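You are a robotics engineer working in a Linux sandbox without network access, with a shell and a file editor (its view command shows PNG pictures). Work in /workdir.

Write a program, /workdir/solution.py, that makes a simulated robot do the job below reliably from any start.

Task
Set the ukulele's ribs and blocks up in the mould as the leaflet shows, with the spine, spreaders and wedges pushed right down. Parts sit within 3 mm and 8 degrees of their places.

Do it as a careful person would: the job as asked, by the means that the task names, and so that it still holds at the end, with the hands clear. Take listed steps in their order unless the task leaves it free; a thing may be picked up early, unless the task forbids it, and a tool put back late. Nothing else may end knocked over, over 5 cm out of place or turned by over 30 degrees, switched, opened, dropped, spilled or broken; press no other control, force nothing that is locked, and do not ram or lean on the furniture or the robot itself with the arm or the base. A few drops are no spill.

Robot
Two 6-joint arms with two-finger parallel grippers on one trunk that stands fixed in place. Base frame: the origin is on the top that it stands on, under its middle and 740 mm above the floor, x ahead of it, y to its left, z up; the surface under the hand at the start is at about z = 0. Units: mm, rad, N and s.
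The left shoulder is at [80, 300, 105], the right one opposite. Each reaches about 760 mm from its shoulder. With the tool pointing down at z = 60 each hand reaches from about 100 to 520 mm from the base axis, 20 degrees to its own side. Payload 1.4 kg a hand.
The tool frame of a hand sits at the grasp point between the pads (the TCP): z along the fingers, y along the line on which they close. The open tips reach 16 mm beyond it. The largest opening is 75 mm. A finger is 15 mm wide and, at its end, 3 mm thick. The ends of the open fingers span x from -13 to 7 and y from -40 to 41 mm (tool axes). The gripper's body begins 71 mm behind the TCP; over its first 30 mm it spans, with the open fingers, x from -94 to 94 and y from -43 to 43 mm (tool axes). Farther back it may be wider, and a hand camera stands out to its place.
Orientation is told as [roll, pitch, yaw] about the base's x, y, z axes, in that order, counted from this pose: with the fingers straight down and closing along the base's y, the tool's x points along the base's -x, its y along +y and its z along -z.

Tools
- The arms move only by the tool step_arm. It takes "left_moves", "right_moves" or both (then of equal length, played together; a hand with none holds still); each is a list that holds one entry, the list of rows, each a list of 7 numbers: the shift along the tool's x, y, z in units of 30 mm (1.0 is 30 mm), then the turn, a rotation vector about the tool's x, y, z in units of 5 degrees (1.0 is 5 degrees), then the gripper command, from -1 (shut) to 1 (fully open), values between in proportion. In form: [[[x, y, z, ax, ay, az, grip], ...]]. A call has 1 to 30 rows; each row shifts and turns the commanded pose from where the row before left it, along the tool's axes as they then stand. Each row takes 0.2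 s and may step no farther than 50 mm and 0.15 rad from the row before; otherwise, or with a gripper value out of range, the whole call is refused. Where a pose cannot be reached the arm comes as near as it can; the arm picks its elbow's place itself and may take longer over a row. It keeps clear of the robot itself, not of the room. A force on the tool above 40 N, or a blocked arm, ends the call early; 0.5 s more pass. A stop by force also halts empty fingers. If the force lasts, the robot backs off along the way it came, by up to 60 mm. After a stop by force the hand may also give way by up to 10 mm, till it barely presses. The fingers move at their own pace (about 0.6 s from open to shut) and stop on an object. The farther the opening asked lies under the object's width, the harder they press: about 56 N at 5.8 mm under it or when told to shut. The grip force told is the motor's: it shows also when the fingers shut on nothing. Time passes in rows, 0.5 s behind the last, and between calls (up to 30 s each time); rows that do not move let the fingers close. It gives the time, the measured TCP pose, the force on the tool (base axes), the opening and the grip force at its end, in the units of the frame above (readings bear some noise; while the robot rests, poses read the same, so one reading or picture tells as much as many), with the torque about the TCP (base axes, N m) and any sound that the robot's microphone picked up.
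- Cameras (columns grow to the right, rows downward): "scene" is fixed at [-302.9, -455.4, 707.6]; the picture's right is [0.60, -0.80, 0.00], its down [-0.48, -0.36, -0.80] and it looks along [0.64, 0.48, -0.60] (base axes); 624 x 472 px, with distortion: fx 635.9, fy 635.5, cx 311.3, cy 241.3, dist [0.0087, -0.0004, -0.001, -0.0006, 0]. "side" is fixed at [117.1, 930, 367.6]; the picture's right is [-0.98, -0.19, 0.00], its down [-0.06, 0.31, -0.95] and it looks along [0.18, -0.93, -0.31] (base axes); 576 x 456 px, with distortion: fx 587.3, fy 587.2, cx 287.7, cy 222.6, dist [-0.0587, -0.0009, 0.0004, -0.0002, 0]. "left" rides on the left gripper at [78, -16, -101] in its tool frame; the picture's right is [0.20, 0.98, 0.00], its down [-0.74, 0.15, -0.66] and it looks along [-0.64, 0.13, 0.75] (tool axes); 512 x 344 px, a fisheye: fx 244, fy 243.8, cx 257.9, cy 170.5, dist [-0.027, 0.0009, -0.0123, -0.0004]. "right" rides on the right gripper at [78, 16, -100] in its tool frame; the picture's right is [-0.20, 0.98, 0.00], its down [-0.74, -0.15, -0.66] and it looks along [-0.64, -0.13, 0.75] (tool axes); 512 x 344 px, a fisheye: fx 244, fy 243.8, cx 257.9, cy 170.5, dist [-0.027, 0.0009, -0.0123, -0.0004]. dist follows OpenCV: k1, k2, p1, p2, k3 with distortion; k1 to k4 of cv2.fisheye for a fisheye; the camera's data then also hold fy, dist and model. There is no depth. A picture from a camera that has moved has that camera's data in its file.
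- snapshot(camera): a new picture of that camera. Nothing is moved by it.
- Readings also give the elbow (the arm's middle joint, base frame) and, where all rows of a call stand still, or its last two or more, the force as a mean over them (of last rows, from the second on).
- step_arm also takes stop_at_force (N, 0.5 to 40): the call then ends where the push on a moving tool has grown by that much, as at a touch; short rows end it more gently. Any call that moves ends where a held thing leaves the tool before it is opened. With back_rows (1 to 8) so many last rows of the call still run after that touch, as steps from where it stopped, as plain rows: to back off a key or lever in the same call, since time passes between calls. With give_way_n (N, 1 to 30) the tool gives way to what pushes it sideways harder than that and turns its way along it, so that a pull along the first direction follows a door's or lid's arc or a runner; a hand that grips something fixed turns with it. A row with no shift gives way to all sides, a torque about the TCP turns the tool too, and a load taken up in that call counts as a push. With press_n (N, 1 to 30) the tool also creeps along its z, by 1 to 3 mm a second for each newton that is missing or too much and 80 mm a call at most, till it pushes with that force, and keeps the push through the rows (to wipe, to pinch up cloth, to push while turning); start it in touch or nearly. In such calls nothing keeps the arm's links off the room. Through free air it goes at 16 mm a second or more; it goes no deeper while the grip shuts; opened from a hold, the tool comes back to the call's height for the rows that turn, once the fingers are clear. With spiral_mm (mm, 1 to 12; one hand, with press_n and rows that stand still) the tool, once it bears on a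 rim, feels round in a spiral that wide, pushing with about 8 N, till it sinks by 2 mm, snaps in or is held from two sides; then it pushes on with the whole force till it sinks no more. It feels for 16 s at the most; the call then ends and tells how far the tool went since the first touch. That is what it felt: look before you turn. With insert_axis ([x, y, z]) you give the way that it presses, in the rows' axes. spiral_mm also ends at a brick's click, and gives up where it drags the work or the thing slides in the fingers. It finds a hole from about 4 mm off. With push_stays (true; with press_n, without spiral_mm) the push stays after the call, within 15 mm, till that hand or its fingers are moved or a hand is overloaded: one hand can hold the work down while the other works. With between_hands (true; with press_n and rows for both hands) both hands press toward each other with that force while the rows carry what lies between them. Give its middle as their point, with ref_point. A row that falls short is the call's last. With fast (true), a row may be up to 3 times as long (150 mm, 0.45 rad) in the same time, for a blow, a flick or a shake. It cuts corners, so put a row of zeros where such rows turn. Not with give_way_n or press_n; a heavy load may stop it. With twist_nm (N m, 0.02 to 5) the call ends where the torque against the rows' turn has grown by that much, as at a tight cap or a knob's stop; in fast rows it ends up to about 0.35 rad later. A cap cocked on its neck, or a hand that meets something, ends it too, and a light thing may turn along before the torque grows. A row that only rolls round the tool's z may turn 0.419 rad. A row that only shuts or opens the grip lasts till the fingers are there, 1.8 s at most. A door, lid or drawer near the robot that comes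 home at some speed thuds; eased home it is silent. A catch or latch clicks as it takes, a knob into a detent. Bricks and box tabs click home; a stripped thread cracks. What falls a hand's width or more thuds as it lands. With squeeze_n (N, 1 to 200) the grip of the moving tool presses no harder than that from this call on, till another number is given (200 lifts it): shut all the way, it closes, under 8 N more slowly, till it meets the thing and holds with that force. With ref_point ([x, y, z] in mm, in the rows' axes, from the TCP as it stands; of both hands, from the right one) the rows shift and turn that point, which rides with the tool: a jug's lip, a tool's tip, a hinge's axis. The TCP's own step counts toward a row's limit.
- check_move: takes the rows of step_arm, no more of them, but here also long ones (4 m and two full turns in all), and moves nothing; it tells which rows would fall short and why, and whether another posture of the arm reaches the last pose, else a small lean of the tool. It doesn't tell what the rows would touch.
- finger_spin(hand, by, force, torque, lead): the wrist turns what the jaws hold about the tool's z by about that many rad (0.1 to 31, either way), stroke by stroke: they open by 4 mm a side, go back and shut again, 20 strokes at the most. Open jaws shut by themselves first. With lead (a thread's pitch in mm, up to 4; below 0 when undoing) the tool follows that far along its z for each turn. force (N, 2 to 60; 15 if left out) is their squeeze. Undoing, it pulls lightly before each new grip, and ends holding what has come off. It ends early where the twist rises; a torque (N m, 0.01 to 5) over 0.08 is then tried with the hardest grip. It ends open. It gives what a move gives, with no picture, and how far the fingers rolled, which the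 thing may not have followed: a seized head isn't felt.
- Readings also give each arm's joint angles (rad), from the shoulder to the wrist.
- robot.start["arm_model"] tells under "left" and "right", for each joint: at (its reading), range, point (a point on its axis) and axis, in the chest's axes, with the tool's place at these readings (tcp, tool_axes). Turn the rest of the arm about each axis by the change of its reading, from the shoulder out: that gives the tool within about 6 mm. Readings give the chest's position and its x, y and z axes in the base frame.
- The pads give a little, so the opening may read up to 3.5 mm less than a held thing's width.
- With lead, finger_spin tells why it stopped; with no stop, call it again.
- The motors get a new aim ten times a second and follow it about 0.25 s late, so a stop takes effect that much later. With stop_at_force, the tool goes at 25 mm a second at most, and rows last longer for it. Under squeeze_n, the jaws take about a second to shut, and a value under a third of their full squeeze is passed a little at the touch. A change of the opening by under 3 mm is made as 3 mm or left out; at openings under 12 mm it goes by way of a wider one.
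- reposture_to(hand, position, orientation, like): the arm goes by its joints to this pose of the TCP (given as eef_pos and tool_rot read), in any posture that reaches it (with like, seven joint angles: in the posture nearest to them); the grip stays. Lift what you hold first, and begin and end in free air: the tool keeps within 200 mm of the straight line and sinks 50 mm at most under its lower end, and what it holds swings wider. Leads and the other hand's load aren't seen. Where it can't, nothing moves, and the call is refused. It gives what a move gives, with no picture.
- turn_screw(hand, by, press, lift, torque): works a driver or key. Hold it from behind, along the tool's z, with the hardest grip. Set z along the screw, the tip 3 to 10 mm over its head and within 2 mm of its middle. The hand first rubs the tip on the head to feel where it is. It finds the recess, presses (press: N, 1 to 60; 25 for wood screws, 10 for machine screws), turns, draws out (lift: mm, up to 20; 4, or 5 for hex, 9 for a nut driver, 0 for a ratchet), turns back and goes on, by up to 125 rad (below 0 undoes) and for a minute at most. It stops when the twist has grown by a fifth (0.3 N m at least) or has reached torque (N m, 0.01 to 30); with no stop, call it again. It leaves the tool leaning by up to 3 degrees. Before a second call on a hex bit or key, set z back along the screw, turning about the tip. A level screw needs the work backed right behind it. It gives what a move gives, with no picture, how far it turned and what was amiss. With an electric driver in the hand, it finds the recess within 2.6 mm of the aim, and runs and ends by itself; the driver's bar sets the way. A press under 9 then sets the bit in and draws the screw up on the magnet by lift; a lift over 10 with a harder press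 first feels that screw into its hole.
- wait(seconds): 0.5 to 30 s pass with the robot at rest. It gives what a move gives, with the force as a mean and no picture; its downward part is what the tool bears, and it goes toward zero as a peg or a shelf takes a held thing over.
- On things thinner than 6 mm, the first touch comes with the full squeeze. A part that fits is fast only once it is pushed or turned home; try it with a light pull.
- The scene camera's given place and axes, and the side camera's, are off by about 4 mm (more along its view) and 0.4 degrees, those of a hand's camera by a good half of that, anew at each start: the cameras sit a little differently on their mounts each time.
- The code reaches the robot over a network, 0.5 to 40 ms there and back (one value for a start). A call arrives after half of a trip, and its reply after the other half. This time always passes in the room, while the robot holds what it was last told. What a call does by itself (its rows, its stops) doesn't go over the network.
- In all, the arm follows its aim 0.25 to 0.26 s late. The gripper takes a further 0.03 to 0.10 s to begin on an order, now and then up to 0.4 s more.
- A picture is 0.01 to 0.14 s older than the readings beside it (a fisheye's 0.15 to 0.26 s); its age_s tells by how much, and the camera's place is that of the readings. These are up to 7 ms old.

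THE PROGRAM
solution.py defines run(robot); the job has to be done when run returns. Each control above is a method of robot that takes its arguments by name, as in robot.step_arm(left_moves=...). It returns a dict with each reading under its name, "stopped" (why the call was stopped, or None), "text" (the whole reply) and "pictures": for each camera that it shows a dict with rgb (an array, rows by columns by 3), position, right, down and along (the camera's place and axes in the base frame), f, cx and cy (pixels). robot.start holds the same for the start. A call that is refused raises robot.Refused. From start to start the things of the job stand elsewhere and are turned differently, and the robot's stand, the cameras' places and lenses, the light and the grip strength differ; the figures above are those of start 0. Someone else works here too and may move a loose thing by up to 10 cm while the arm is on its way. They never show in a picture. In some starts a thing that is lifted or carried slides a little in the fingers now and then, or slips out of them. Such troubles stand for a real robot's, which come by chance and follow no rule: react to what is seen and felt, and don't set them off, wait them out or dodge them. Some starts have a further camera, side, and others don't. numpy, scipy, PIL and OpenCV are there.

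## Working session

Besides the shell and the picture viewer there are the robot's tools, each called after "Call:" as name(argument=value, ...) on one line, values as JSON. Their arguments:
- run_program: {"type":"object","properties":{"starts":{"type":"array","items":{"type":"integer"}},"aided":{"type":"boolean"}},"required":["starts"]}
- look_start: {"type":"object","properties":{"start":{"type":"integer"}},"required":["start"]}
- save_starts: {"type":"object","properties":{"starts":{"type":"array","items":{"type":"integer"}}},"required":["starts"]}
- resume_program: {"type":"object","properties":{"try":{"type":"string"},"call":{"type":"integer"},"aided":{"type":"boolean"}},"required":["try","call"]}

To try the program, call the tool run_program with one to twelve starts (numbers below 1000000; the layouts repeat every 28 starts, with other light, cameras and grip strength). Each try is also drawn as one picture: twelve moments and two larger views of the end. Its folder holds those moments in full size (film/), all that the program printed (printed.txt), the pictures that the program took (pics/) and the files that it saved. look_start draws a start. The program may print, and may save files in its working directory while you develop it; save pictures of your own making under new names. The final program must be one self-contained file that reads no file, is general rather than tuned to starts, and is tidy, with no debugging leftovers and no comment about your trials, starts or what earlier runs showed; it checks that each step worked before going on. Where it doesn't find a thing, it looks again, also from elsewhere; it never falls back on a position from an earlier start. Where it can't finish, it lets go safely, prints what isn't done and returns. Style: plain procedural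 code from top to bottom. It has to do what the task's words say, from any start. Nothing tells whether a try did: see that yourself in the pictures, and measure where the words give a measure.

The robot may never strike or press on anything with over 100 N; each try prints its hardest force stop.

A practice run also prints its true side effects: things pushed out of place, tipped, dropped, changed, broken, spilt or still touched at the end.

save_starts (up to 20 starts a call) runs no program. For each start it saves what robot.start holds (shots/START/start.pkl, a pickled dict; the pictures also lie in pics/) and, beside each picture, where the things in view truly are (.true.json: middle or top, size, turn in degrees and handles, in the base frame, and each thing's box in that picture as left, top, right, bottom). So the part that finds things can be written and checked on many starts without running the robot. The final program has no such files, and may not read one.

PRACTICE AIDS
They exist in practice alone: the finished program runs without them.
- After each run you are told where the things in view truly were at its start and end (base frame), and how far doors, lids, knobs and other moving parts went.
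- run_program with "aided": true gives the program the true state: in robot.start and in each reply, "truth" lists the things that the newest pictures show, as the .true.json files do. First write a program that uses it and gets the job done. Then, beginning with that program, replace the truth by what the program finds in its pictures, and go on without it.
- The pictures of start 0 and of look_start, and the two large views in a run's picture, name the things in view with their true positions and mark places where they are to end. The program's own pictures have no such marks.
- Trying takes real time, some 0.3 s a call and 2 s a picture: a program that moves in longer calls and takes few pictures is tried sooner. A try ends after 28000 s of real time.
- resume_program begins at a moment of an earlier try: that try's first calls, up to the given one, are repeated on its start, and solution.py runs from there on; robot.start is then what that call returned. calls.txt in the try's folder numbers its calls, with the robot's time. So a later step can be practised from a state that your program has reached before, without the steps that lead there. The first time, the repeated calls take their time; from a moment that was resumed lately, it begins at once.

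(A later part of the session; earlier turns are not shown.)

```bash
cd /workdir; cat src/80_seating.py src/90_job.py
```

```text
# ---------------------------------------------------------------------------------------------
# Seating a part
#
# The fits are closer than the arm can aim. So a part meets a narrow opening leaning and a little
# aside, dips its lowest corner in, is pushed sideways against the walls, and is then set upright.
# ---------------------------------------------------------------------------------------------

RIB_TOP = MOULD_FLOOR + RIB_HEIGHT
SPINE_TOP = GROOVE_FLOOR + SPINE[Z]
PLACE_TOLERANCE = np.array([2.9, 2.9, 2.3, 0.1, 0.1, 0.1])
DISTURBED = np.array([6.0, 6.0, 3.0, 0.04, 0.04, 0.04])
SECOND_TRIES = 1.2 * np.array([(0, 0), (0, 1), (0, -1), (1, 1), (-1, -1), (0, 0)])
PRESS = 12.0


def new_gate(rim, corner, aside=(0, 0), lean=(0, 0), pushes=(), tolerance=1.0, feeler=None,
             depth=2.0):
    """A rim that the part's corner has to pass by some depth: how far aside and with what roll
    and pitch it comes, the forces (each with its point) that it is then pushed with, and one
    that keeps it against a wall on the way down."""
    return SimpleNamespace(rise=rim - corner[Z], corner=np.array(corner), aside=np.array(aside),
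                           lean=np.radians(lean), pushes=pushes, tolerance=tolerance,
                           feeler=feeler, depth=depth)


def gates(job, part):
    """The rims that the part meets on its way down, from the top."""
    x, y, z = middle = part.goal[:3, 3]
    length, thickness, _ = np.ptp(part.shape.points, axis=0)
    side, out = np.sign(y), np.sign(x)
    if part.kind == "rib":
        tail, waist = (-length / 2, 0, z), (0, 30 * side, MOULD_TOP)
        if len(assembly(job)) == 1:
            return [new_gate(MOULD_TOP, tail, (1.5, -3 * side), (0, -2), [((-2, 0), waist)])]
        return [new_gate(RIB_TOP, tail, (2.2, 4 * side), (4 * side, -2), tolerance=1.5),
                new_gate(MOULD_TOP, tail, (2.2, 2.2 * side), (4 * side, -2),
                         [((-2, 0), tail), ((-2, -2 * side), waist)])]
    if part.kind == "block":
        corner = (x - out * thickness / 2, -length / 2, z)
        return [new_gate(RIB_TOP, corner, (-5 * out, 2), (3, -6 * out), tolerance=2.5),
                new_gate(MOULD_FLOOR, corner, (-0.5 * out, 2.5), (3, -6 * out),
                         [((-2.5 * out, -2.5), corner)], 1.3, (1.2 * out, 0, -1.5))]
    if part.kind == "spine":
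        edge = -thickness / 2
        return [new_gate(MOULD_FLOOR, (x - length / 2, edge, z), (2.5, 2.5), (7, -0.5),
                         [((0, -2), (-40, edge, z)), ((-3, -3), (0, edge, z))], 1.2)]
    if part.kind == "spreader":
        shoulder = (x - thickness / 2, 0, z + SPREADER_NOTCH[1])
        return [new_gate(RIB_TOP, middle, tolerance=1.2, depth=4.0),
                new_gate(RIB_TOP + 1, shoulder, tolerance=0.8, depth=5.0),
                new_gate(SPINE_TOP, shoulder, (1.8, 0), (0, -7), [((-2, 0), shoulder)])]
    corner = (x, -thickness / 2, z)
    return [new_gate(GROOVE_FLOOR + BLOCK_HEIGHT, middle, (-4 * out, 0), tolerance=2.5),
            new_gate(SPINE_TOP, corner, (0.5 * out, 2), (6, -3 * out), tolerance=1.5,
                     feeler=(1.2 * out, 0, -0.5)),
            new_gate(MOULD_FLOOR, corner, (0, 2.2), (11, 0), [((0, -3), corner)], 1.5)]


def leaning(goal, gate, aside, rise):
    turn = spin(X, gate.lean[0]) @ spin(Y, gate.lean[1])
    return shift(*aside, rise) @ shift(*gate.corner) @ turn @ shift(*-gate.corner) @ goal


def pass_gate(job, arm, goal, gate, aside):
    """Try once to take the held part past a rim; say whether it went."""
    def corner_rise():
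        watch(job, arm, touching=True)
        return displacement(arm.held.pose, goal, gate.corner)[Z]

    low = max(gate.rise - gate.depth - 4, 0.0)
    above, below = (leaning(goal, gate, aside, rise) for rise in (gate.rise + 3.5, low))
    steer(job, arm, above, gate.corner + [*aside, gate.rise], gate.tolerance)
    if gate.feeler:
        push(job, arm, above, below, gate.feeler, gate.corner)
    else:
        bring_to(job, arm, below)
    rise = corner_rise()
    if not gate.pushes:
        return rise < gate.rise - gate.depth
    if rise > gate.rise - 0.5:
        push(job, arm, below, below, (0, 0, -2), gate.corner)
        rise = corner_rise()
    eased, dipped = (leaning(goal, gate, (0, 0), z) for z in (max(rise - 1, low), low))
    for force, point in gate.pushes:
        push(job, arm, eased, eased, (*force, -0.7), point)
    push(job, arm, eased, dipped, (*force, -1.5), point)
    push(job, arm, dipped, shift(z=low) @ goal, (*np.multiply(force, 0.7), -3), point)
    rise = corner_rise()
    off = displacement(arm.held.pose, goal, goal[:3, 3])
    return (rise < gate.rise - gate.depth and np.abs(off[:2]).max() < 3.5
            and off[Z] < max(low - 2.5, 3))


def in_place(pose, goal):
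    return (np.abs(displacement(pose, goal, goal[:3, 3])) < PLACE_TOLERANCE).all()


def seat(job, arm, goal):
    """Take the held part down past each rim, and press it home."""
    part, middle = arm.held, goal[:3, 3]
    for gate in gates(job, part):
        for offset in SECOND_TRIES:
            if pass_gate(job, arm, goal, gate, gate.aside + offset):
                break
            rise = displacement(part.pose, goal, gate.corner)[Z]
            back_off(job, arm, max(gate.rise + 7 - rise, 4))
        else:
            raise Setback("it does not go into its place")
    push(job, arm, shift(z=part.pose[Z, 3] - middle[Z]) @ goal, goal, (0, 0, -3), middle)
    outward = 5 * np.sign(middle[Y])
    for press in (PRESS, 2 * PRESS):
        push(job, arm, goal, goal, (0, outward, -press / (1 + abs(outward) / 2)), middle)
        push(job, arm, goal, goal, (0, 0, -1), middle)
        watch(job, arm, touching=True)
        if in_place(part.pose, goal):
            return
    if not in_place(shift(z=-4) @ part.pose, goal):
        raise Setback("it does not go right down")


def check_seated(job, arm, part, goal, found):
    """Confirm, from other places if need be, that the part stands where it was set."""
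    views, hiding = [], blockers(job, part)
    while not (found.quality > 0.35 and in_place(found.pose, goal)):
        if len(views) == 3:
            part.pose, part.seated = found.pose, False
            if found.quality < 0.3:
                lose(part)
            raise Setback(f"the {part.name} did not stay in its place")
        views.append(look_at(job, arm, apply(goal, part.shape.points[::10]), earlier=views))
        astray = fit_widely(views[-1], part.shape, goal, DISTURBED, goal, hiding)
        fits = [fit(views, part.shape, pose, JUST_LET_GO, blockers=hiding)
                for pose in (goal, found.pose, astray.pose)]
        found = max(fits, key=lambda each: each.quality + 0.08 * in_place(each.pose, goal))
    part.pose, part.seated = upright(found.pose, goal[Z, 3]), True


def check_assembly(job):
    """Look whether all that was set in the mould is still in its place."""
    arm, parts = min(job.arms, key=lambda arm: arm.parked), assembly(job)[1:]
    if parts:
        view = look_at(job, arm, joined(parts).points[::25])
        for part in parts:
            goal = min(goal_poses(part), key=lambda pose: norm(pose - part.pose))
            check_seated(job, arm, part, goal,
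                         fit_widely(view, part.shape, goal, DISTURBED, goal, blockers(job, part)))
# ---------------------------------------------------------------------------------------------
# The job
# ---------------------------------------------------------------------------------------------

ATTEMPTS = 8


def empty_hands(job):
    for arm in job.arms:
        if arm.held is not None:
            put_down(job, arm, resting_place(job, arm))


def advance(job, part):
    """Take the part, unless a hand has it already, and bring it to its place or a stopover."""
    if not any(arm.held is part for arm in job.arms):
        empty_hands(job)
        if part.pose is None:
            find_again(job, part)
        part.plan = plan_move(job, part)
        take(job, part, part.plan)
    arm, target = part.plan.arm, part.plan.target
    if target[Z, 3] < GROOVE_FLOOR / 2:
        put_down(job, arm, target)
    else:
        carry_over(job, arm, target)
        seat(job, arm, target)
        check_seated(job, arm, part, target, let_go(job, arm))


def recover(job):
    """Get the hand clear after a setback. What it holds is put down to be gripped anew, except
    a wedge, which hardly stands by itself."""
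    arm = min(job.arms, key=lambda arm: arm.parked)
    part = arm.held
    if part is not None:
        part.pose = where_is(arm) @ arm.in_hand
        if arm.opening < 0.4:
            arm.held = None
            lose(part)
    if arm.held is not None:
        back_off(job, arm, max(rise_to_clear(job, part, part.pose) - STANDOFF / 2, 10))
        if part.kind != "wedge":
            empty_hands(job)
    elif where_is(arm)[Z, 3] < ABOVE_PARTS + FINGERTIP:
        back_off(job, arm, 30)


def assemble(job):
    """Set the parts up in their order, going back to any that turns out to have left its place."""
    while loose := [part for part in job.parts if not part.seated]:
        part = loose[0]
        if part.attempts == ATTEMPTS:
            raise Setback(f"the {part.name} could not be set in its place")
        part.attempts += 1
        try:
            advance(job, part)
            if len(loose) == 1 and part.seated:
                check_assembly(job)
        except Setback as setback:
            print(f"Trouble while setting the {part.name}: {setback}.")
            for remedy in (recover, check_assembly):
                with contextlib.suppress(Setback):
                    remedy(job)


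def withdraw(job):
    """Set down whatever is still held, and park both hands."""
    with contextlib.suppress(Setback):
        empty_hands(job)
    for arm in job.arms:
        with contextlib.suppress(Setback):
            park(job, arm)


def run(robot):
    job = new_job(robot)
    try:
        set_out(job)
        find_missing(job, survey(job, 5))
        assemble(job)
    except Setback as setback:
        print(f"Stopping: {setback}.")
    withdraw(job)
    undone = [part.name for part in job.parts if not part.seated]
    print("Not done: " + ", ".join(undone) if undone else "All parts are in their places.")
```

```bash
cd /workdir; cat src/60_looking.py src/65_finding.py
```

```text
# ---------------------------------------------------------------------------------------------
# Looking with the hand cameras
# ---------------------------------------------------------------------------------------------

SAFE_HEIGHT = 120.0
WORK_AREA = np.array([[-380.0, -450.0], [300.0, 450.0]])


def blockers(job, *ignored):
    return [apply(thing.pose, thing.shape.faces) for thing in job.things
            if thing.pose is not None and not any(thing is other for other in ignored)]


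def robot_faces(job):
    """The arms' feet, upper arms and forearms as boxes."""
    boxes = [box_faces((-40, -40, 0), (40, 40, 120)), box_faces((-35, -35, -25), (35, 35, 290)),
             box_faces((-80, -30, -25), (20, 30, 240))]
    return [apply(arm.base @ twist(arm.errors[0]) @ link, box)
            for arm in job.arms for link, box in zip(links(arm, arm.joints), boxes)]


def assembly(job):
    return [job.mould] + [part for part in job.parts if part.seated]


def snapshot(job, camera):
    return job.robot.snapshot(camera=camera)["pictures"][camera]


def calibrate_mount(arm, pictures):
    """Find where the camera truly sits on the hand from its pictures of the open fingers."""
    views = [new_view(picture, arm.mount) for picture in pictures]
    found = fit(views, fingers_shape(arm.opening), np.eye(4), [2.5] * 3 + [0.002] * 3, arm.mount,
                sigmas=(9, 7, 5, *NARROWING))
    if found.quality > 0.3:
        arm.mount = inverse(found.pose) @ arm.mount
    arm.eye = views[0]
    mask_gripper(arm.eye, arm.mount, 0.0)


def anchor(job, arm, view):
    """Place the view's camera. Where it shows the mould, that fixes it and teaches the arm."""
    tool = tool_pose(arm, view.joints, view.slack) @ view.trim
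    view.pose = tool @ arm.mount
    if arm.held is not None:
        arm.held.pose = tool @ arm.in_hand
    spread = (3 if view.touching else 1.5) * tool_spread(arm, view.joints, view.slack)
    marks = assembly(job)
    found = fit_widely(view, joined(marks), np.eye(4), spread, tool, blockers(job, *marks))
    view.quality, view.count = found.quality, found.count
    view.fixed = found.quality > 0.5 and found.count > (60 if len(arm.sightings) > 3 else 250)
    if view.fixed:
        tool = inverse(found.pose) @ tool
    if view.fixed and not view.touching:
        weight = np.linalg.cholesky(inverse(found.covariance + np.diag(ARM_NOISE ** 2))).T
        arm.sightings.append((view.joints, view.slack, tool, weight))
        calibrate(arm)
    view.tool, view.pose = tool, tool @ arm.mount
    if arm.held is not None:
        arm.held.pose = tool @ arm.in_hand


def look(job, arm, touching=False):
    """Take a picture with the hand. An arm that is touching something bends, and learns nothing."""
    view = new_view(snapshot(job, arm.name), None)
    view.joints, view.slack, view.trim, view.touching = arm.joints, arm.slack, arm.trim, touching
    view.robot = robot_faces(job)
    mask_gripper(view, arm.mount, arm.opening)
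    anchor(job, arm, view)
    if view.fixed and not touching:
        arm.trim = inverse(tool_pose(arm, arm.joints, arm.slack)) @ view.tool
    return view


def lookouts(arm):
    """Many postures with the hand well above the parts and looking down."""
    chance = np.random.default_rng(1)
    joints = chance.uniform([-2.9, -0.9, 0.3, 0, -0.5, -2], [2.9, 1.3, 2.7, 0, 0.5, 2], (120000, 6))
    joints[:, 3] = np.pi - chance.uniform(-0.2, 0.8, len(joints)) - joints[:, 1] - joints[:, 2]
    joints = joints[(joint_room(arm, joints) > 0.08) & (body_room(arm, joints) > SURELY_FREE)]
    height = apply(links(arm, joints)[-1], np.array([[0, 0, FINGERTIP], [100, 0, -75]]))[..., Z]
    return joints[(height.min(1) > SAFE_HEIGHT + 15) & (height[:, 0] < 300)]


def view_worth(arm, cameras, points):
    """How well each camera pose shows each point, from 0 to 1."""
    rays = points - cameras[:, None, :3, 3]
    usable = cv2.erode(arm.eye.usable, np.ones((25, 25), np.uint8))
    shown = at_pixels(usable, to_pixels(arm.eye.lens, rays @ cameras[:, :3, :3]))
    distance = norm(rays, axis=-1)
    steep = np.clip((-rays[..., Z] / distance - 0.35) / 0.3, 0, 1)
    return shown * steep * np.minimum(1, 230 / distance) ** 1.5


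def look_at(job, arm, points, weights=1.0, earlier=()):
    """Look at the points from where they show best, apart from the earlier views."""
    take_turn(job, arm)
    cameras = tool_pose(arm, arm.lookouts) @ arm.mount
    near = norm(cameras[:, None, :2, 3] - points[::4, :2], axis=-1).min(1) < 300
    joints, cameras = arm.lookouts[near][:5000], cameras[near][:5000]
    worth = (view_worth(arm, cameras, points) * weights).sum(1)
    for view in earlier:
        worth *= 1 - 0.8 * np.exp(-(norm(cameras[:, :3, 3] - view.pose[:3, 3], axis=1) / 110) ** 2)
    worth /= 1 + 0.03 * np.abs(joints - arm.joints).sum(1)
    if arm.held is None:
        arm.grip = -1.0
    in_the_way = obstacles(job, arm)
    free = (k for k in np.argsort(-worth)[:400]
            if worth[k] > 0 and clearance(in_the_way, cameras[k] @ inverse(arm.mount), 30) >= FAR)
    for k in itertools.islice(free, 5):
        with contextlib.suppress(Setback):
            travel(job, arm, joints[k])
            return look(job, arm)
    raise Setback("there is no free place to look from")


def find_mould(view):
    """The mould's pose in the base frame, as one view shows it, and how well it fits."""
    shape, area = mould_shape(), np.array([[100.0, -450.0], [600.0, 450.0]])
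    best = SimpleNamespace(quality=0.0)
    for pose in search_plan([(plan_edges([view], MOULD_TOP, area), shape.top)], area[0], 5):
        for flip in (0, np.pi):
            found = fit([view], shape, pose @ spin(Z, flip), (20, 20, 10, 0.05, 0.05, 0.1))
            best = max(best, found, key=lambda result: result.quality)
    return best


def fixed_views(job):
    """Pictures of the fixed cameras, placed by the mould."""
    views = []
    for camera in job.fixed_cameras:
        picture = snapshot(job, camera)
        view = new_view(picture, job.arms[0].base @ camera_pose(picture))
        view.robot = robot_faces(job)
        found = fit_widely(view, job.mould.shape, np.eye(4), (6, 6, 6, 0.01, 0.01, 0.01),
                           np.eye(4))
        view.pose = inverse(found.pose) @ view.pose
        views += [view] * bool(found.quality > 0.45)
    return views


def locate_mould(job):
    """Tie both arms' frames to the mould, from the fixed cameras or else from the hands."""
    def pictures():
        for camera in job.fixed_cameras:
            yield snapshot(job, camera)
        for spot in itertools.product((260, 330), (0, 150, -150)):
            arm = job.arms[spot[Y] < 0]
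            take_turn(job, arm)
            swing = np.arctan2(spot[Y] - arm.foot[Y], spot[X] - arm.foot[X])
            travel(job, arm, np.array([swing, -0.25, 1.6, 1.45, 0, 0]))
            yield snapshot(job, arm.name)

    best = SimpleNamespace(quality=0.0)
    for picture in pictures():
        found = find_mould(new_view(picture, camera_pose(picture)))
        best = max(best, found, key=lambda result: result.quality)
        if best.quality > 0.6:
            break
    if best.quality < 0.4:
        raise Setback("the mould was not found")
    for arm in job.arms:
        arm.base = inverse(upright(best.pose, 0))
    job.mould.pose = np.eye(4)
    fence = np.meshgrid(range(60, 400, 10), [-WORK_AREA_SIDE, WORK_AREA_SIDE], range(0, 300, 10))
    job.surroundings = np.stack(fence, -1).reshape(-1, 3)


def locate_leaflet(job):
    """The leaflet stands behind the mould; its place matters only as an obstacle."""
    leaflet = job.leaflet
    leaflet.pose = shift(MOULD_HALF[X] + 20)
    for view in fixed_views(job)[:1]:
        spread = (10, 30, 0.5, 0.002, 0.005, 0.03)
        found = fit_widely(view, leaflet.shape, leaflet.pose, spread, leaflet.pose,
                           blockers(job, leaflet), good=1.0)
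        if found.quality > 0.45:
            leaflet.pose = found.pose


def survey(job, count, area=WORK_AREA):
    """Look over an area with both hands; count is the number of views for each."""
    xs, ys = np.meshgrid(*(np.arange(low + 60, high - 40, 45) for low, high in area.T))
    spots = level(np.column_stack([xs.ravel(), ys.ravel()]), 40)
    spots = spots[(np.abs(spots[:, :2]) > MOULD_HALF).any(1)
                  & ((spots[:, X] < MOULD_HALF[X] + 20) | (np.abs(spots[:, Y]) > LEAFLET[0] / 2))]
    need, views = np.ones(len(spots)), []
    for arm in sorted(job.arms, key=lambda arm: arm.parked):
        own = []
        while len(arm.sightings) < 4:
            if len(own) == 9:
                raise Setback(f"the {arm.name} hand's camera cannot make out the mould")
            own.append(look_at(job, arm, job.mould.shape.points[::20], earlier=own))
        mine, theirs = (norm(spots - apply(a.base, a.foot[None]), axis=1)
                        for a in (arm, other_arm(job, arm)))
        nearer = np.clip(0.5 + (theirs - mine) / 200, 0, 1)
        for k in range(len(own) + count):
            if k == len(own):
                own.append(look_at(job, arm, spots, need * nearer, own))
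            need *= 1 - 0.7 * view_worth(arm, own[k].pose[None], spots)[0]
        for view in own:
            if not view.fixed:
                anchor(job, arm, view)
        views += own
    return views


def new_job(robot):
    start = robot.start
    job = SimpleNamespace(robot=robot, reply=start, surroundings=np.zeros((0, 3)),
                          chance=np.random.default_rng(0), verdicts={},
                          arms=[new_arm(start, name) for name in ("left", "right")])
    job.fixed_cameras = [camera for camera in ("scene", "side") if camera in start["pictures"]]
    job.mould = SimpleNamespace(name="mould", shape=mould_shape(), pose=None)
    job.leaflet = SimpleNamespace(name="leaflet", shape=leaflet_shape(), pose=None)
    job.parts = list_parts()
    job.holders = [SimpleNamespace(name="wedge holder", kind="holder", shape=block_shape(*HOLDER),
                                   pose=None, last_place=None, seated=False) for _ in range(2)]
    job.things = [job.mould, job.leaflet, *job.parts, *job.holders]
    return job


def set_out(job):
    """Raise and park both arms, and learn where the cameras and the mould are."""
    for arm in job.arms:
        follow(job, arm, joint_line(arm, arm.joints, arm.joints - [0, 0.25, 0, 0, 0, 0], 20.0))
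        follow(job, arm, joint_line(arm, arm.joints, np.append(arm.joints[0], PARKED[1:]), 24.0))
        calibrate_mount(arm, [job.robot.start["pictures"][arm.name], snapshot(job, arm.name)])
        arm.lookouts = lookouts(arm)
        park(job, arm)
    locate_mould(job)
    locate_leaflet(job)
# ---------------------------------------------------------------------------------------------
# Finding the parts
# ---------------------------------------------------------------------------------------------

ON_TABLE = np.array([4.0, 4.0, 0.4, 0.004, 0.004, 0.08])
IN_HOLDER = np.array([1.5, 1.5, 0.5, 0.02, 0.02, 0.06])
NEAR_LAST_SEEN = np.array([3.0, 3.0, 1.0, 0.006, 0.006, 0.04])
VIEW_DOUBT = np.array([1.5, 1.5, 1.0, 0.005, 0.005, 0.01])
LEAST_LIKENESS = 0.36
COARSE = (4.0, 3.0, 2.0, 1.5, 1.5)
HALF_TURN = spin(Z, np.pi)


def new_part(name, kind, shape, place, crosswise=False):
    goal = shift(*place) @ spin(Z, np.pi / 2 * crosswise)
    return SimpleNamespace(name=name, kind=kind, shape=shape, goal=goal, pose=None, seated=False,
                           last_place=None, likeness=0.0, reversible=kind not in ("rib", "spine"),
                           plan=None, attempts=0)


def list_parts():
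    """The parts in the leaflet's order."""
    parts = [new_part(f"{name} rib", "rib", rib_shape(side), (0, side * RIB_MIDDLE, MOULD_FLOOR))
             for name, side in (("left", 1), ("right", -1))]
    parts += [new_part(f"{name} block", "block", block_shape(width, thickness, BLOCK_HEIGHT),
                       (x, 0, GROOVE_FLOOR), True)
              for name, width, thickness, x in (("neck", 38, 17.6, 106), ("tail", 30, 16, -107))]
    parts += [new_part("spine", "spine", spine_shape(), (SPINE_MIDDLE, 0, GROOVE_FLOOR))]
    parts += [new_part(f"{name} spreader", "spreader", spreader_shape(length),
                       (SPINE_MIDDLE + x, 0, MOULD_FLOOR), True)
              for name, length, x in zip(("long", "short", "medium"), (151.5, 98, 115.4),
                                         SPINE_NOTCHES)]
    parts += [new_part(f"{name} wedge", "wedge", wedge_shape(), (x, 0, GROOVE_FLOOR))
              for name, x in (("neck", 91.0), ("tail", -92.7))]
    return parts


def best_views(views, place, count):
    """The nearest views that have this place in the picture."""
    showing = [view for view in views if at_pixels(view.usable, project(view, place))]
    return sorted(showing, key=lambda view: norm(view.pose[:3, 3] - place))[:count]


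def overlaps(job, thing, pose):
    """Whether the thing, at this pose, would stand in something that is known."""
    points = apply(pose, thing.shape.skin[::5])
    return any((other.shape.tree.query(apply(inverse(other.pose), points),
                                       distance_upper_bound=3)[0] < 3).mean() > 0.2
               for other in job.things if other.pose is not None and other is not thing)


def likeness(views, shape, pose, hiding):
    """How well the shape's edges of every direction lie on edges, from 0 to 1."""
    found, count = np.zeros((2, 3))
    for view in views:
        near = fit([view], shape, pose, VIEW_DOUBT, blockers=hiding, sigmas=(2.0, 1.5, 1.0)).pose
        index = visible_edges(view, shape, near, hiding)
        if len(index):
            weights, share = match_edges(view, shape, near, index, 0.8)[3:]
            axis = np.abs(shape.tangents[index]).argmax(1)
            found += np.bincount(axis, weights * share, 3)
            count += np.bincount(axis, share, 3)
    return np.prod((found + 1) / (count + 6)) ** (1 / 3)


def suggestions(job, things, views, area, count):
    """Poses for the things that the edges at their tops and at their feet suggest."""
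    known = blockers(job) if len(views) > 1 else ()
    maps = functools.lru_cache(None)(lambda z: plan_edges(views, z, area, known))
    for thing in things:
        top = thing.shape.top
        for pose in search_plan([(maps(top[0][0][Z]), top), (maps(0), top)], area[0], count):
            if not overlaps(job, thing, pose):
                yield thing, pose
                if thing.kind == "spine":
                    yield thing, pose @ HALF_TURN


def rate(job, thing, pose, views):
    """Fit a thing that may stand about here; give its likeness, the thing and its pose."""
    shown, hiding = best_views(views, pose[:3, 3] + [0, 0, 30], 5), blockers(job, thing)
    found = fit(shown, thing.shape, pose, ON_TABLE, blockers=hiding, sigmas=COARSE)
    score = likeness(shown, thing.shape, found.pose, hiding) if found.quality > 0.25 else 0.0
    return score, thing, found.pose


def look_alikes(job, thing, pose):
    """The blocks or spreaders of other lengths, each laid flush with either end of this one."""
    for other in job.parts if thing.kind in ("block", "spreader") else ():
        if other.kind == thing.kind and other is not thing and not other.seated:
            longer = np.ptp(other.shape.points[:, X]) - np.ptp(thing.shape.points[:, X])
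            yield from ((other, pose @ shift(end * longer / 2)) for end in (-1, 1))


def accept_clearest(job, suggested, views):
    """Give their poses to the things that fit the views best."""
    fits = sorted((rate(job, *pair, views) for pair in suggested), key=lambda found: -found[0])
    for score, thing, pose in fits:
        if score < max(0.8 * fits[0][0], LEAST_LIKENESS):
            break
        if thing.pose is None and not overlaps(job, thing, pose):
            rivals = [rate(job, *pair, views) for pair in look_alikes(job, thing, pose)]
            score, thing, pose = max([(score, thing, pose), *rivals], key=lambda found: found[0])
            if thing.pose is None or score > thing.likeness:
                thing.pose, thing.likeness = pose, score


def unplaced(things):
    return [thing for thing in things if thing.pose is None]


def find_things(job, things, views, area):
    """Search all the views together for the things, then each by itself for the rest."""
    for groups, count in (([views], 8), ([[view] for view in views], 3)):
        while missing := unplaced(things):
            accept_clearest(job, [pair for group in groups
                                  for pair in suggestions(job, missing, group, area, count)], views)
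            if len(unplaced(things)) == len(missing):
                break


def find_wedges(job, views):
    """A holder may have a wedge standing in it, either way round."""
    for holder, wedge in itertools.product(job.holders, job.parts):
        if wedge.kind == "wedge" and wedge.pose is None and holder.pose is not None:
            poses = [holder.pose @ shift(z=HOLDER_FLOOR) @ spin(Z, yaw) for yaw in (0, np.pi / 2)]
            shown = best_views(views, holder.pose[:3, 3] + [0, 0, 70], 5)
            fits = [fit(shown, wedge.shape, pose, IN_HOLDER, blockers=blockers(job))
                    for pose in poses]
            best = max(fits, key=lambda found: found.quality)
            taken = any(part.pose is not None and norm((part.pose - best.pose)[:3, 3]) < 15
                        for part in job.parts)
            if best.quality > 0.3 and not taken:
                wedge.pose = best.pose


def find_missing(job, views, area=WORK_AREA):
    missing = [thing for thing in unplaced(job.parts + job.holders) if thing.kind != "wedge"]
    find_things(job, missing, views, area)
    find_wedges(job, views)


def look_around(job, place, count):
    """Views of the table round a place, by the nearer hand."""
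    arm = min(job.arms, key=lambda arm: norm(apply(arm.base, arm.foot[None]) - place))
    spots = level(place[:2] + list(itertools.product(range(-100, 101, 25), repeat=2)), 30)
    need, views = np.exp(-(norm(spots[:, :2] - place[:2], axis=1) / 120) ** 2), []
    for _ in range(count):
        views.append(look_at(job, arm, spots, need, views))
        need *= 1 - 0.5 * view_worth(arm, views[-1].pose[None], spots)[0]
    return views


def lose(thing):
    thing.last_place, thing.pose, thing.seated = thing.pose[:3, 3], None, False


def find_again(job, thing):
    """Search for a thing round the place where it last was, and then everywhere."""
    place = thing.last_place
    if place is not None:
        area = np.array([place[:2] - 200, place[:2] + 200])
        find_missing(job, look_around(job, place, 4), area)
    if thing.pose is None:
        views = survey(job, 6)
        for part in job.parts:
            if part.kind == thing.kind and part.pose is not None and not part.seated:
                lose(part)
        find_missing(job, views)
    if thing.pose is None:
        raise Setback(f"the {thing.name} was not found")


def check_places(job, view):
    """Make sure that the loose things in this view still stand where they stood."""
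    moved = []
    for thing in job.parts + job.holders:
        if thing.pose is not None and not thing.seated:
            found = fit_widely(view, thing.shape, thing.pose, NEAR_LAST_SEEN, thing.pose,
                               blockers(job, thing), 0.3)
            if found.count > 60 and found.quality < 0.3:
                moved.append(thing)
    for thing in moved:
        lose(thing)
    if moved:
        find_again(job, moved[0])
        raise Setback(f"the {moved[0].name} was not where it had been")
```

```bash
cd /workdir; cat src/30_vision.py; cat dev/tail*.py | head -170
```

```text
# ---------------------------------------------------------------------------------------------
# Vision: shapes are fitted to the edges in the pictures
# ---------------------------------------------------------------------------------------------

# Brightness, two colour differences, and a redness that pale wood and the mat lack.
CHANNELS = np.array([[0.33, 0.34, 0.33], [1.0, -1.0, 0.0], [0.0, 0.7, -0.7],
                     [1.0, -1.64, 0.68]], np.float32)
FISHEYE_RADIUS = 250
NARROWING = (4.0, 3.0, 2.0, 1.5, 1.0, 0.8)
DIRECTIONS = 12


def camera_pose(picture):
    axes = np.column_stack([picture["right"], picture["down"], picture["along"]])
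    return frame(Rotation.from_matrix(axes).as_matrix(), picture["position"])


def new_view(picture, pose):
    height, width = picture["rgb"].shape[:2]
    usable = np.zeros((height, width), np.uint8)
    usable[3:-3, 3:-3] = 1
    lens = {key: picture[key] for key in ("f", "fy", "cx", "cy", "dist", "model")}
    if lens["model"] == "fisheye":
        rows, columns = np.indices(usable.shape)
        usable[np.hypot(columns - lens["cx"], rows - lens["cy"]) > FISHEYE_RADIUS] = 0
    colours = np.ascontiguousarray(picture["rgb"].astype(np.float32) @ CHANNELS.T)
    return SimpleNamespace(colours=colours, usable=usable, lens=lens, pose=pose, robot=[])


def to_pixels(lens, points):
    """Where points, given in the camera's frame, lie in its picture."""
    x, y, z = np.moveaxis(points, -1, 0)
    k = lens["dist"]
    if lens["model"] == "fisheye":
        radius = np.hypot(x, y) + 1e-9
        angle = np.arctan2(radius, z)
        square = np.minimum(angle ** 2, 1.7)
        scale = angle * np.polyval([*k[::-1], 1], square) / radius
        u, v = x * scale, y * scale
    else:
        x, y = x / np.maximum(z, 1), y / np.maximum(z, 1)
        square = np.minimum(x * x + y * y, 1.0)
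        scale = np.polyval([k[4], k[1], k[0], 1], square)
        u = x * scale + 2 * k[2] * x * y + k[3] * (square + 2 * x * x)
        v = y * scale + 2 * k[3] * x * y + k[2] * (square + 2 * y * y)
    return np.stack([lens["f"] * u + lens["cx"], lens["fy"] * v + lens["cy"]], -1)


def project(view, points):
    return to_pixels(view.lens, (points - view.pose[:3, 3]) @ view.pose[:3, :3])


def at_pixels(image, pixels):
    """The image's values at the pixels; pixels outside it take those of its border."""
    column = np.clip(np.round(pixels[..., 0]), 0, image.shape[1] - 1).astype(int)
    row = np.clip(np.round(pixels[..., 1]), 0, image.shape[0] - 1).astype(int)
    return image[row, column]


def mask_gripper(view, mount, opening):
    """Mark what the hand hides from its own camera."""
    covered = np.zeros_like(view.usable)
    for corners in gripper_pieces(opening)[:-2]:
        points = np.linspace(corners[:, None], corners, 5).reshape(-1, 3)
        pixels = to_pixels(view.lens, apply(inverse(mount), points))
        cv2.fillConvexPoly(covered, cv2.convexHull(np.round(pixels).astype(np.int32)), 1)
    rail = np.linspace([7.5, -58, -62], [7.5, 58, -62], 12)
    pixels = np.round(to_pixels(view.lens, apply(inverse(mount), rail))).astype(np.int32)
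    cv2.fillPoly(covered, [np.vstack([pixels, pixels[[-1, 0]] + [0, 300]]).astype(np.int32)], 1)
    view.usable[cv2.dilate(covered, np.ones((7, 7), np.uint8)) > 0] = 0


def hidden(points, eye, faces):
    """Which points lie behind one of the faces, or far behind one and just beside it."""
    corners, rays = (faces - eye).astype(np.float32), (points - eye).astype(np.float32)
    normals = unit(np.cross(corners[:, 2] - corners[:, 0], corners[:, 3] - corners[:, 1]))
    distance = (normals * corners[:, 0]).sum(1)
    facing = np.sign(distance)[:, None]
    depth = rays @ (normals * facing).T - np.abs(distance)
    behind, margin, rays = depth > 0.3, np.float32(-0.011) * (depth > 7), unit(rays)
    for k in range(4):
        behind &= rays @ (unit(np.cross(corners[:, k], corners[:, k - 3])) * facing).T >= margin
    middles = unit(unit(corners).mean(1))
    behind &= rays @ middles.T > (unit(corners) * middles[:, None]).sum(-1).min(1) - 0.002
    return behind.any(1)


def visible_edges(view, shape, pose, blockers):
    """The indices of the shape's edge points that the view can show."""
    points, eye = apply(pose, shape.points), view.pose[:3, 3]
    facing = np.einsum("ijk,ik->ij", shape.red_side @ pose[:3, :3].T, points - eye)
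    index = np.flatnonzero((at_pixels(view.usable, project(view, points)) > 0)
                           & (facing[:, 0] * facing[:, 1] <= 0))
    faces = np.vstack([apply(pose, shape.faces), *blockers, *view.robot])
    return index[~hidden(points[index], eye, faces)]


def match_edges(view, shape, pose, index, sigma):
    """For edge points: their pixels, normals, the offset and weight of the edge found there,
    and how many pixels each stands for (at most one)."""
    points = apply(pose, shape.points[index])
    pixels = project(view, points)
    tangents = project(view, points + shape.tangents[index] @ pose[:3, :3].T) - pixels
    share = np.minimum(1, norm(tangents, axis=1))
    tangents = unit(tangents)
    normals = tangents[:, ::-1] * [1, -1]
    reach = max(3, 2.5 * sigma) + 1
    offsets = np.arange(-reach, reach + 0.1, 0.5)
    spots = pixels[:, None] + offsets[:, None] * normals[:, None]
    left, middle, right = (
        cv2.remap(view.colours, (spots + aside * tangents[:, None]).astype(np.float32), None,
                  cv2.INTER_CUBIC, borderMode=cv2.BORDER_REPLICATE) for aside in (-1.2, 0, 1.2))
    profile = (left + middle + right) / 3
    slope, lengthwise = profile[:, 2:] - profile[:, :-2], (right - left)[:, 2:-2] / 2.4
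    inward = project(view, points + shape.red_side[index].sum(1) @ pose[:3, :3].T) - pixels
    red = shape.red_side[index].any((1, 2))[:, None]
    reddening = np.maximum(0, 2 * slope[..., 3] * np.sign((inward * normals).sum(1))[:, None])
    slope = np.where(red, reddening, norm(slope[..., :3], axis=-1))
    lengthwise = np.where(red, 2 * lengthwise[..., 3], norm(lengthwise[..., :3], axis=-1))
    before, peak, after = slope[:, :-2], slope[:, 1:-1], slope[:, 2:]
    places = offsets[2:-2] + 0.25 * (before - after) / np.minimum(before - 2 * peak + after, -1e-6)
    faint = 0.04 * (np.abs(profile[:, 2:-2, 0]) + 25)
    weights = peak ** 2 / (peak ** 2 + faint ** 2 + 12 * lengthwise ** 2)
    weights *= np.exp(-0.5 * np.minimum((places / sigma) ** 2, 50))
    weights *= (peak >= before) & (peak > after)
    best = (np.arange(len(index)), weights.argmax(1))
    return pixels, normals, np.where(weights[best] > 0, places[best], 0), weights[best], share


def fit(views, shape, expected, spread, pivot=None, blockers=(), sigmas=NARROWING, first=None):
    """Fit a shape's pose to the views.

    It may differ from the expected pose by about spread (three shifts and three turns, or the
    root of their covariance) along the axes of pivot. The result has the pose, its covariance,
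    the number of edge points in view, and as its quality the share of them that lie on an edge.
    """
    pivot = expected if pivot is None else pivot
    spread = np.diag(spread) if np.ndim(spread) == 1 else spread
    pose, local = expected if first is None else first, inverse(pivot) @ expected
    scaled = np.linalg.pinv(spread) @ untwist(inverse(pivot) @ pose @ inverse(local))
    for round_, sigma in enumerate(sigmas):
        if round_ % 3 == 0:
            shown = [visible_edges(view, shape, pose, blockers) for view in views]
        normal, gradient, found, count = np.eye(6), -scaled, 0.0, 0.0
        for view, index in zip(views, shown):
            if len(index) == 0:
                continue
            pixels, normals, offsets, weights, share = match_edges(view, shape, pose, index, sigma)
            points = apply(pose, shape.points[index])
            moved = project(view, points + 0.1 * pivot[:3, :3].T[:, None]) - pixels
            by_shift = (moved * normals).sum(-1).T / 0.1
            levers = apply(inverse(pivot), points)
            slope = np.hstack([by_shift, np.cross(levers, by_shift)]) @ spread
            trust = weights * share / (1 + sigma ** 2)
            normal += slope.T @ (slope * trust[:, None])
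            gradient += slope.T @ (trust * offsets)
            found, count = found + weights @ share, count + share.sum()
        scaled = scaled + np.linalg.solve(normal, gradient)
        pose = pivot @ twist(spread @ scaled) @ local
    return SimpleNamespace(pose=pose, quality=found / (count + 5), count=count,
                           covariance=spread @ inverse(normal) @ spread.T, surprise=norm(scaled))


def edge_maps(colours, usable, blur):
    """For each of the directions, how much of an edge runs that way at each pixel."""
    smooth = cv2.GaussianBlur(colours[..., :3], (0, 0), 0.8)
    gain = 100 / 8 / (smooth[..., 0] + 25)
    dx, dy = (cv2.Sobel(smooth, -1, *order) for order in ((1, 0), (0, 1)))
    xx, xy, yy = ((a * b).sum(-1) * gain ** 2 for a, b in ((dx, dx), (dx, dy), (dy, dy)))
    strength = (xx + yy) / (xx + yy + 12) * usable
    xx, xy, yy = (value / (xx + yy + 1e-3) for value in (xx, xy, yy))
    maps = []
    for angle in np.arange(DIRECTIONS) * np.pi / DIRECTIONS:
        sine, cosine = float(np.sin(angle)), float(np.cos(angle))
        across = np.square(sine ** 2 * xx - 2 * sine * cosine * xy + cosine ** 2 * yy)
        response = cv2.dilate(across * across * across * strength, np.ones((3, 3), np.uint8))
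        maps.append(cv2.GaussianBlur(response, (0, 0), blur))
    return np.array(maps)


def direction_bins(tangents):
    angle = np.arctan2(tangents[..., 1], tangents[..., 0])
    return np.round(angle / np.pi * DIRECTIONS).astype(int) % DIRECTIONS


def likeliest_poses(view, shape, expected, spread, pivot, blockers=(), count=3):
    """Out of many poses within the spread, the few that put most of the shape on edges."""
    maps = np.moveaxis(edge_maps(view.colours, view.usable, 2.0), 0, -1)
    index = visible_edges(view, shape, expected, blockers)
    index = index[::len(index) // 150 + 1]
    spread = np.diag(spread) if np.ndim(spread) == 1 else spread
    points = apply(inverse(pivot) @ expected, shape.points[index])
    ahead = apply(expected, shape.points[index] + shape.tangents[index])
    bins = direction_bins(project(view, ahead) - project(view, apply(pivot, points)))
    chance, kept = np.random.default_rng(0), np.zeros((1, 6))
    for width in (1.3, 0.5, 0.25, 0.12):
        draws = np.resize(kept, (2500, 6)) + width * chance.normal(size=(2500, 6))
        poses = inverse(view.pose) @ pivot @ twist(draws @ spread.T)
        responses = at_pixels(maps, to_pixels(view.lens, apply(poses, points)))
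        scores = responses[:, np.arange(len(bins)), bins].sum(1) - 0.1 * (draws ** 2).sum(1)
        kept = draws[np.argsort(-scores)[:40]]
    return pivot @ twist(kept[:count * 5:5] @ spread.T) @ inverse(pivot) @ expected


def fit_widely(view, shape, expected, spread, pivot, blockers=(), good=0.6):
    """Fit a shape; where it does not lock on at once, search the whole spread first."""
    best = fit([view], shape, expected, spread, pivot, blockers)
    if best.quality < good and best.count > 10:
        for first in likeliest_poses(view, shape, expected, spread, pivot, blockers):
            found = fit([view], shape, expected, spread, pivot, blockers, (5, 4, *NARROWING), first)
            best = max(best, found, key=lambda result: result.quality)
    return best


def uncovered(view, faces):
    """The view's usable pixels, without those that show one of the faces."""
    usable = view.usable.copy()
    corners = np.linspace(faces, np.roll(faces, -1, 1), 6, False, axis=2).reshape(len(faces), -1, 3)
    ahead = (unit(corners - view.pose[:3, 3]) @ view.pose[:3, Z]).min(1) > -0.1
    for outline in np.round(project(view, corners[ahead])).astype(np.int32):
        cv2.fillPoly(usable, [outline], 0)
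    return cv2.erode(usable, np.ones((5, 5), np.uint8))


def plan_edges(views, z, area, known=()):
    """Edge maps, 3 mm a cell, of the plane at height z as the views show it beside the known."""
    low, high = area
    xs, ys = (np.arange(a, b, 1.5) for a, b in zip(low, low + (high - low) // 3 * 3 - 0.1))
    grid = np.stack(np.broadcast_arrays(xs, ys[:, None], z), -1).astype(np.float32)
    total, seen = 0, 0
    for view in views:
        pixels = project(view, grid).astype(np.float32)
        usable = uncovered(view, np.vstack(known)) if len(known) else view.usable
        usable = at_pixels(usable, pixels)
        steep = np.clip(3 * unit(view.pose[:3, 3] - grid[::2, ::2])[..., Z] - 1, 0, 1)
        weight = (usable[::2, ::2] * steep).astype(np.float32)
        colours = cv2.remap(view.colours, pixels, None, cv2.INTER_LINEAR)
        total, seen = total + weight * edge_maps(colours, usable, 1.2)[:, ::2, ::2], seen + weight
    return (total + 0.1) / (seen + 1)


def search_plan(layers, low, count):
    """The likeliest poses on the table of a shape; a layer has edge maps and their outline."""
    samples = []
    for maps, outline in layers:
        size = sum(norm(np.diff(line, axis=0), axis=1).sum() for line in outline)
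        pieces = [along(line, min(size / 50, norm(np.ptp(line, axis=0)) / 4)) for line in outline]
        samples.append((maps, *(np.vstack(half) for half in zip(*pieces))))
    radius = max(norm(points[:, :2], axis=1).max() for _, points, _ in samples)
    margin = int(radius / 3) + 2
    samples = [(np.pad(maps, ((0, 0), (margin, margin), (margin, margin))), *rest)
               for maps, *rest in samples]
    height, width = layers[0][0].shape[1:]
    best, best_yaw = np.zeros((2, height, width), np.float32)
    for yaw in np.arange(0, 2 * np.pi, min(0.13, 4 / radius)):
        turn, score = spin(Z, yaw), np.zeros_like(best)
        for maps, points, tangents in samples:
            cells = np.round(apply(turn, points) / 3).astype(int) + margin
            for (column, row, _), k in zip(cells, direction_bins(apply(turn, tangents))):
                score += maps[k, row:row + height, column:column + width]
        best_yaw[score > best] = yaw
        best = np.maximum(best, score)
    poses = []
    for _ in range(count):
        row, column = np.unravel_index(best.argmax(), best.shape)
        poses.append(shift(*(low + 3 * np.array([column, row]))) @ spin(Z, best_yaw[row, column]))
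        cv2.circle(best, (int(column), int(row)), 4, 0, -1)
    return poses
# ---- development tail: logging and checkpoints (never part of the final program) ----
import pickle as _pk, time as _time, os as _os, sys as _sys, glob as _glob, traceback as _tb
np.set_printoptions(precision=2, suppress=True, linewidth=200)
_L = dict(views=[], moves=[], notes=[]); _N = [0]; _J = [None]
def _six(T):
    v = untwist(T); return np.r_[v[:3], np.degrees(v[3:])]
class _Robot:
    def __init__(s, r): s._r = r; s.start = r.start; s.Refused = r.Refused; s.truth = r.start.get('truth')
    def __getattr__(s, k):
        f = getattr(s._r, k)
        def g(**kw):
            out = f(**kw); _N[0] += 1
            if 'truth' in out: s.truth = out['truth']
            if out.get('stopped'): print(f'   [{_N[0]}] STOP', out['stopped'][:230])
            if 'sound' in out.get('text', '') or 'microphone' in out.get('text', ''): print(f'   [{_N[0]}] SOUND', [l for l in out['text'].split('\n') if 'sound' in l or 'microphone' in l])
            if k == 'step_arm' and 'out of reach' in out.get('text', ''): print(f'   [{_N[0]}] REACH', [l for l in out['text'].split('\n') if 'out of reach' in l])
            return out
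        return g
def _state(job): return [(t.name, None if t.pose is None else t.pose.copy()) for t in job.things]
_send = send
def send(job, arm, commands, **o):
    q0 = arm.joints; _J[0] = job
    try: _send(job, arm, commands, **o)
    finally:
      r = job.reply; h = arm.name
      _L['moves'].append(dict(n=_N[0], arm=h, cmd=np.array(commands[-1]), q0=q0, q=arm.joints, F=r[h + '_wrist_force'], M=r[h + '_wrist_torque'], op=arm.opening, t=r['t'], stop=r['stopped'], tool=where_is(arm), rows=len(commands)))
_look = look
def look(job, arm, touching=False):
    pred = where_is(arm); v = _look(job, arm, touching)
    _L['views'].append(dict(n=_N[0], arm=arm.name, lens=v.lens, pose=v.pose, tool=v.tool, pred=pred, mount=arm.mount, opening=arm.opening, fixed=v.fixed, quality=v.quality, count=v.count, things=_state(job), held=arm.held and arm.held.name, in_hand=arm.in_hand, q=arm.joints, slack=arm.slack, truth=job.robot.truth, base=arm.base @ twist(arm.errors[0]), touching=touching, joints=[a.joints for a in job.arms]))
    v.n = _N[0]
    if _VERBOSE: print(f'   [{_N[0]}] look {arm.name} q={v.quality:.2f} n={v.count:.0f} {"fixed" if v.fixed else "FREE"}', _six(inverse(pred) @ v.tool))
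    return v
def _checkpoint(job, tag):
    r = job.robot; job.robot = None
    _pk.dump((job, _N[0]), open(f'ck_{_N[0]:04d}_{tag.replace(" ", "_")}.pkl', 'wb')); job.robot = r
    print(f'== checkpoint call {_N[0]} t={job.reply["t"]} {tag}')
def _match(l, robot):
    d, n = l.split()[:2]
    job = _pk.load(open(_glob.glob(f'/workdir/runs/{d}/ck_{int(n):04d}_*.pkl')[0], 'rb'))[0]
    ok = np.abs(np.subtract(job.reply['left_eef_pos'], robot.start['left_eef_pos'])).max() < 1.5 and np.abs(np.subtract(job.reply['right_eef_pos'], robot.start['right_eef_pos'])).max() < 1.5 and abs(job.reply['t'] - robot.start['t']) < 31
    if ok: _LIMIT[0] = int(l.split()[2]) if len(l.split()) > 2 else 99
    return ok
_LIMIT = [99]
def _resume(robot):
    d, n = [l.split()[:2] for l in open('/workdir/dev/resume.txt') if _match(l, robot)][0]
    job, n = _pk.load(open(_glob.glob(f'/workdir/runs/{d}/ck_{int(n):04d}_*.pkl')[0], 'rb'))
    assert abs(job.reply['t'] - robot.start['t']) < 31, 'wrong checkpoint'
    job.robot = robot; _N[0] = n; return job
def _finish():
    _pk.dump(_L, open('log.pkl', 'wb'))
_VERBOSE = True

def _err(P, ref):
    if (ref[:3, 0] @ P[:3, 0]) < 0: P = P @ HALF_TURN
    return _six(shift(*-ref[:3, 3]) @ P @ inverse(ref) @ shift(*ref[:3, 3]))
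def _fmt(e): return ' '.join(f'{v:5.1f}' for v in e)
def _pos(job, arm, tag, ref=None, probe=False):
    v = look(job, arm); p = arm.held; ref = p.goal if ref is None else ref; e = _err(p.pose, ref); x = ''
    if probe:
        f = fit([v], p.shape, p.pose, SLIPPED_GRIP, v.tool, blockers(job, p)); x = f' | free {_fmt(_err(f.pose, ref))} q{f.quality:.2f} n{f.count:.0f}'
    print(f' [{_N[0]}] {tag:9s}{_fmt(e)} q{v.quality:.2f}{"" if v.fixed else "FREE"} F{np.array(job.reply[arm.name + "_wrist_force"]).round().astype(int)}{x}')
    return e
```

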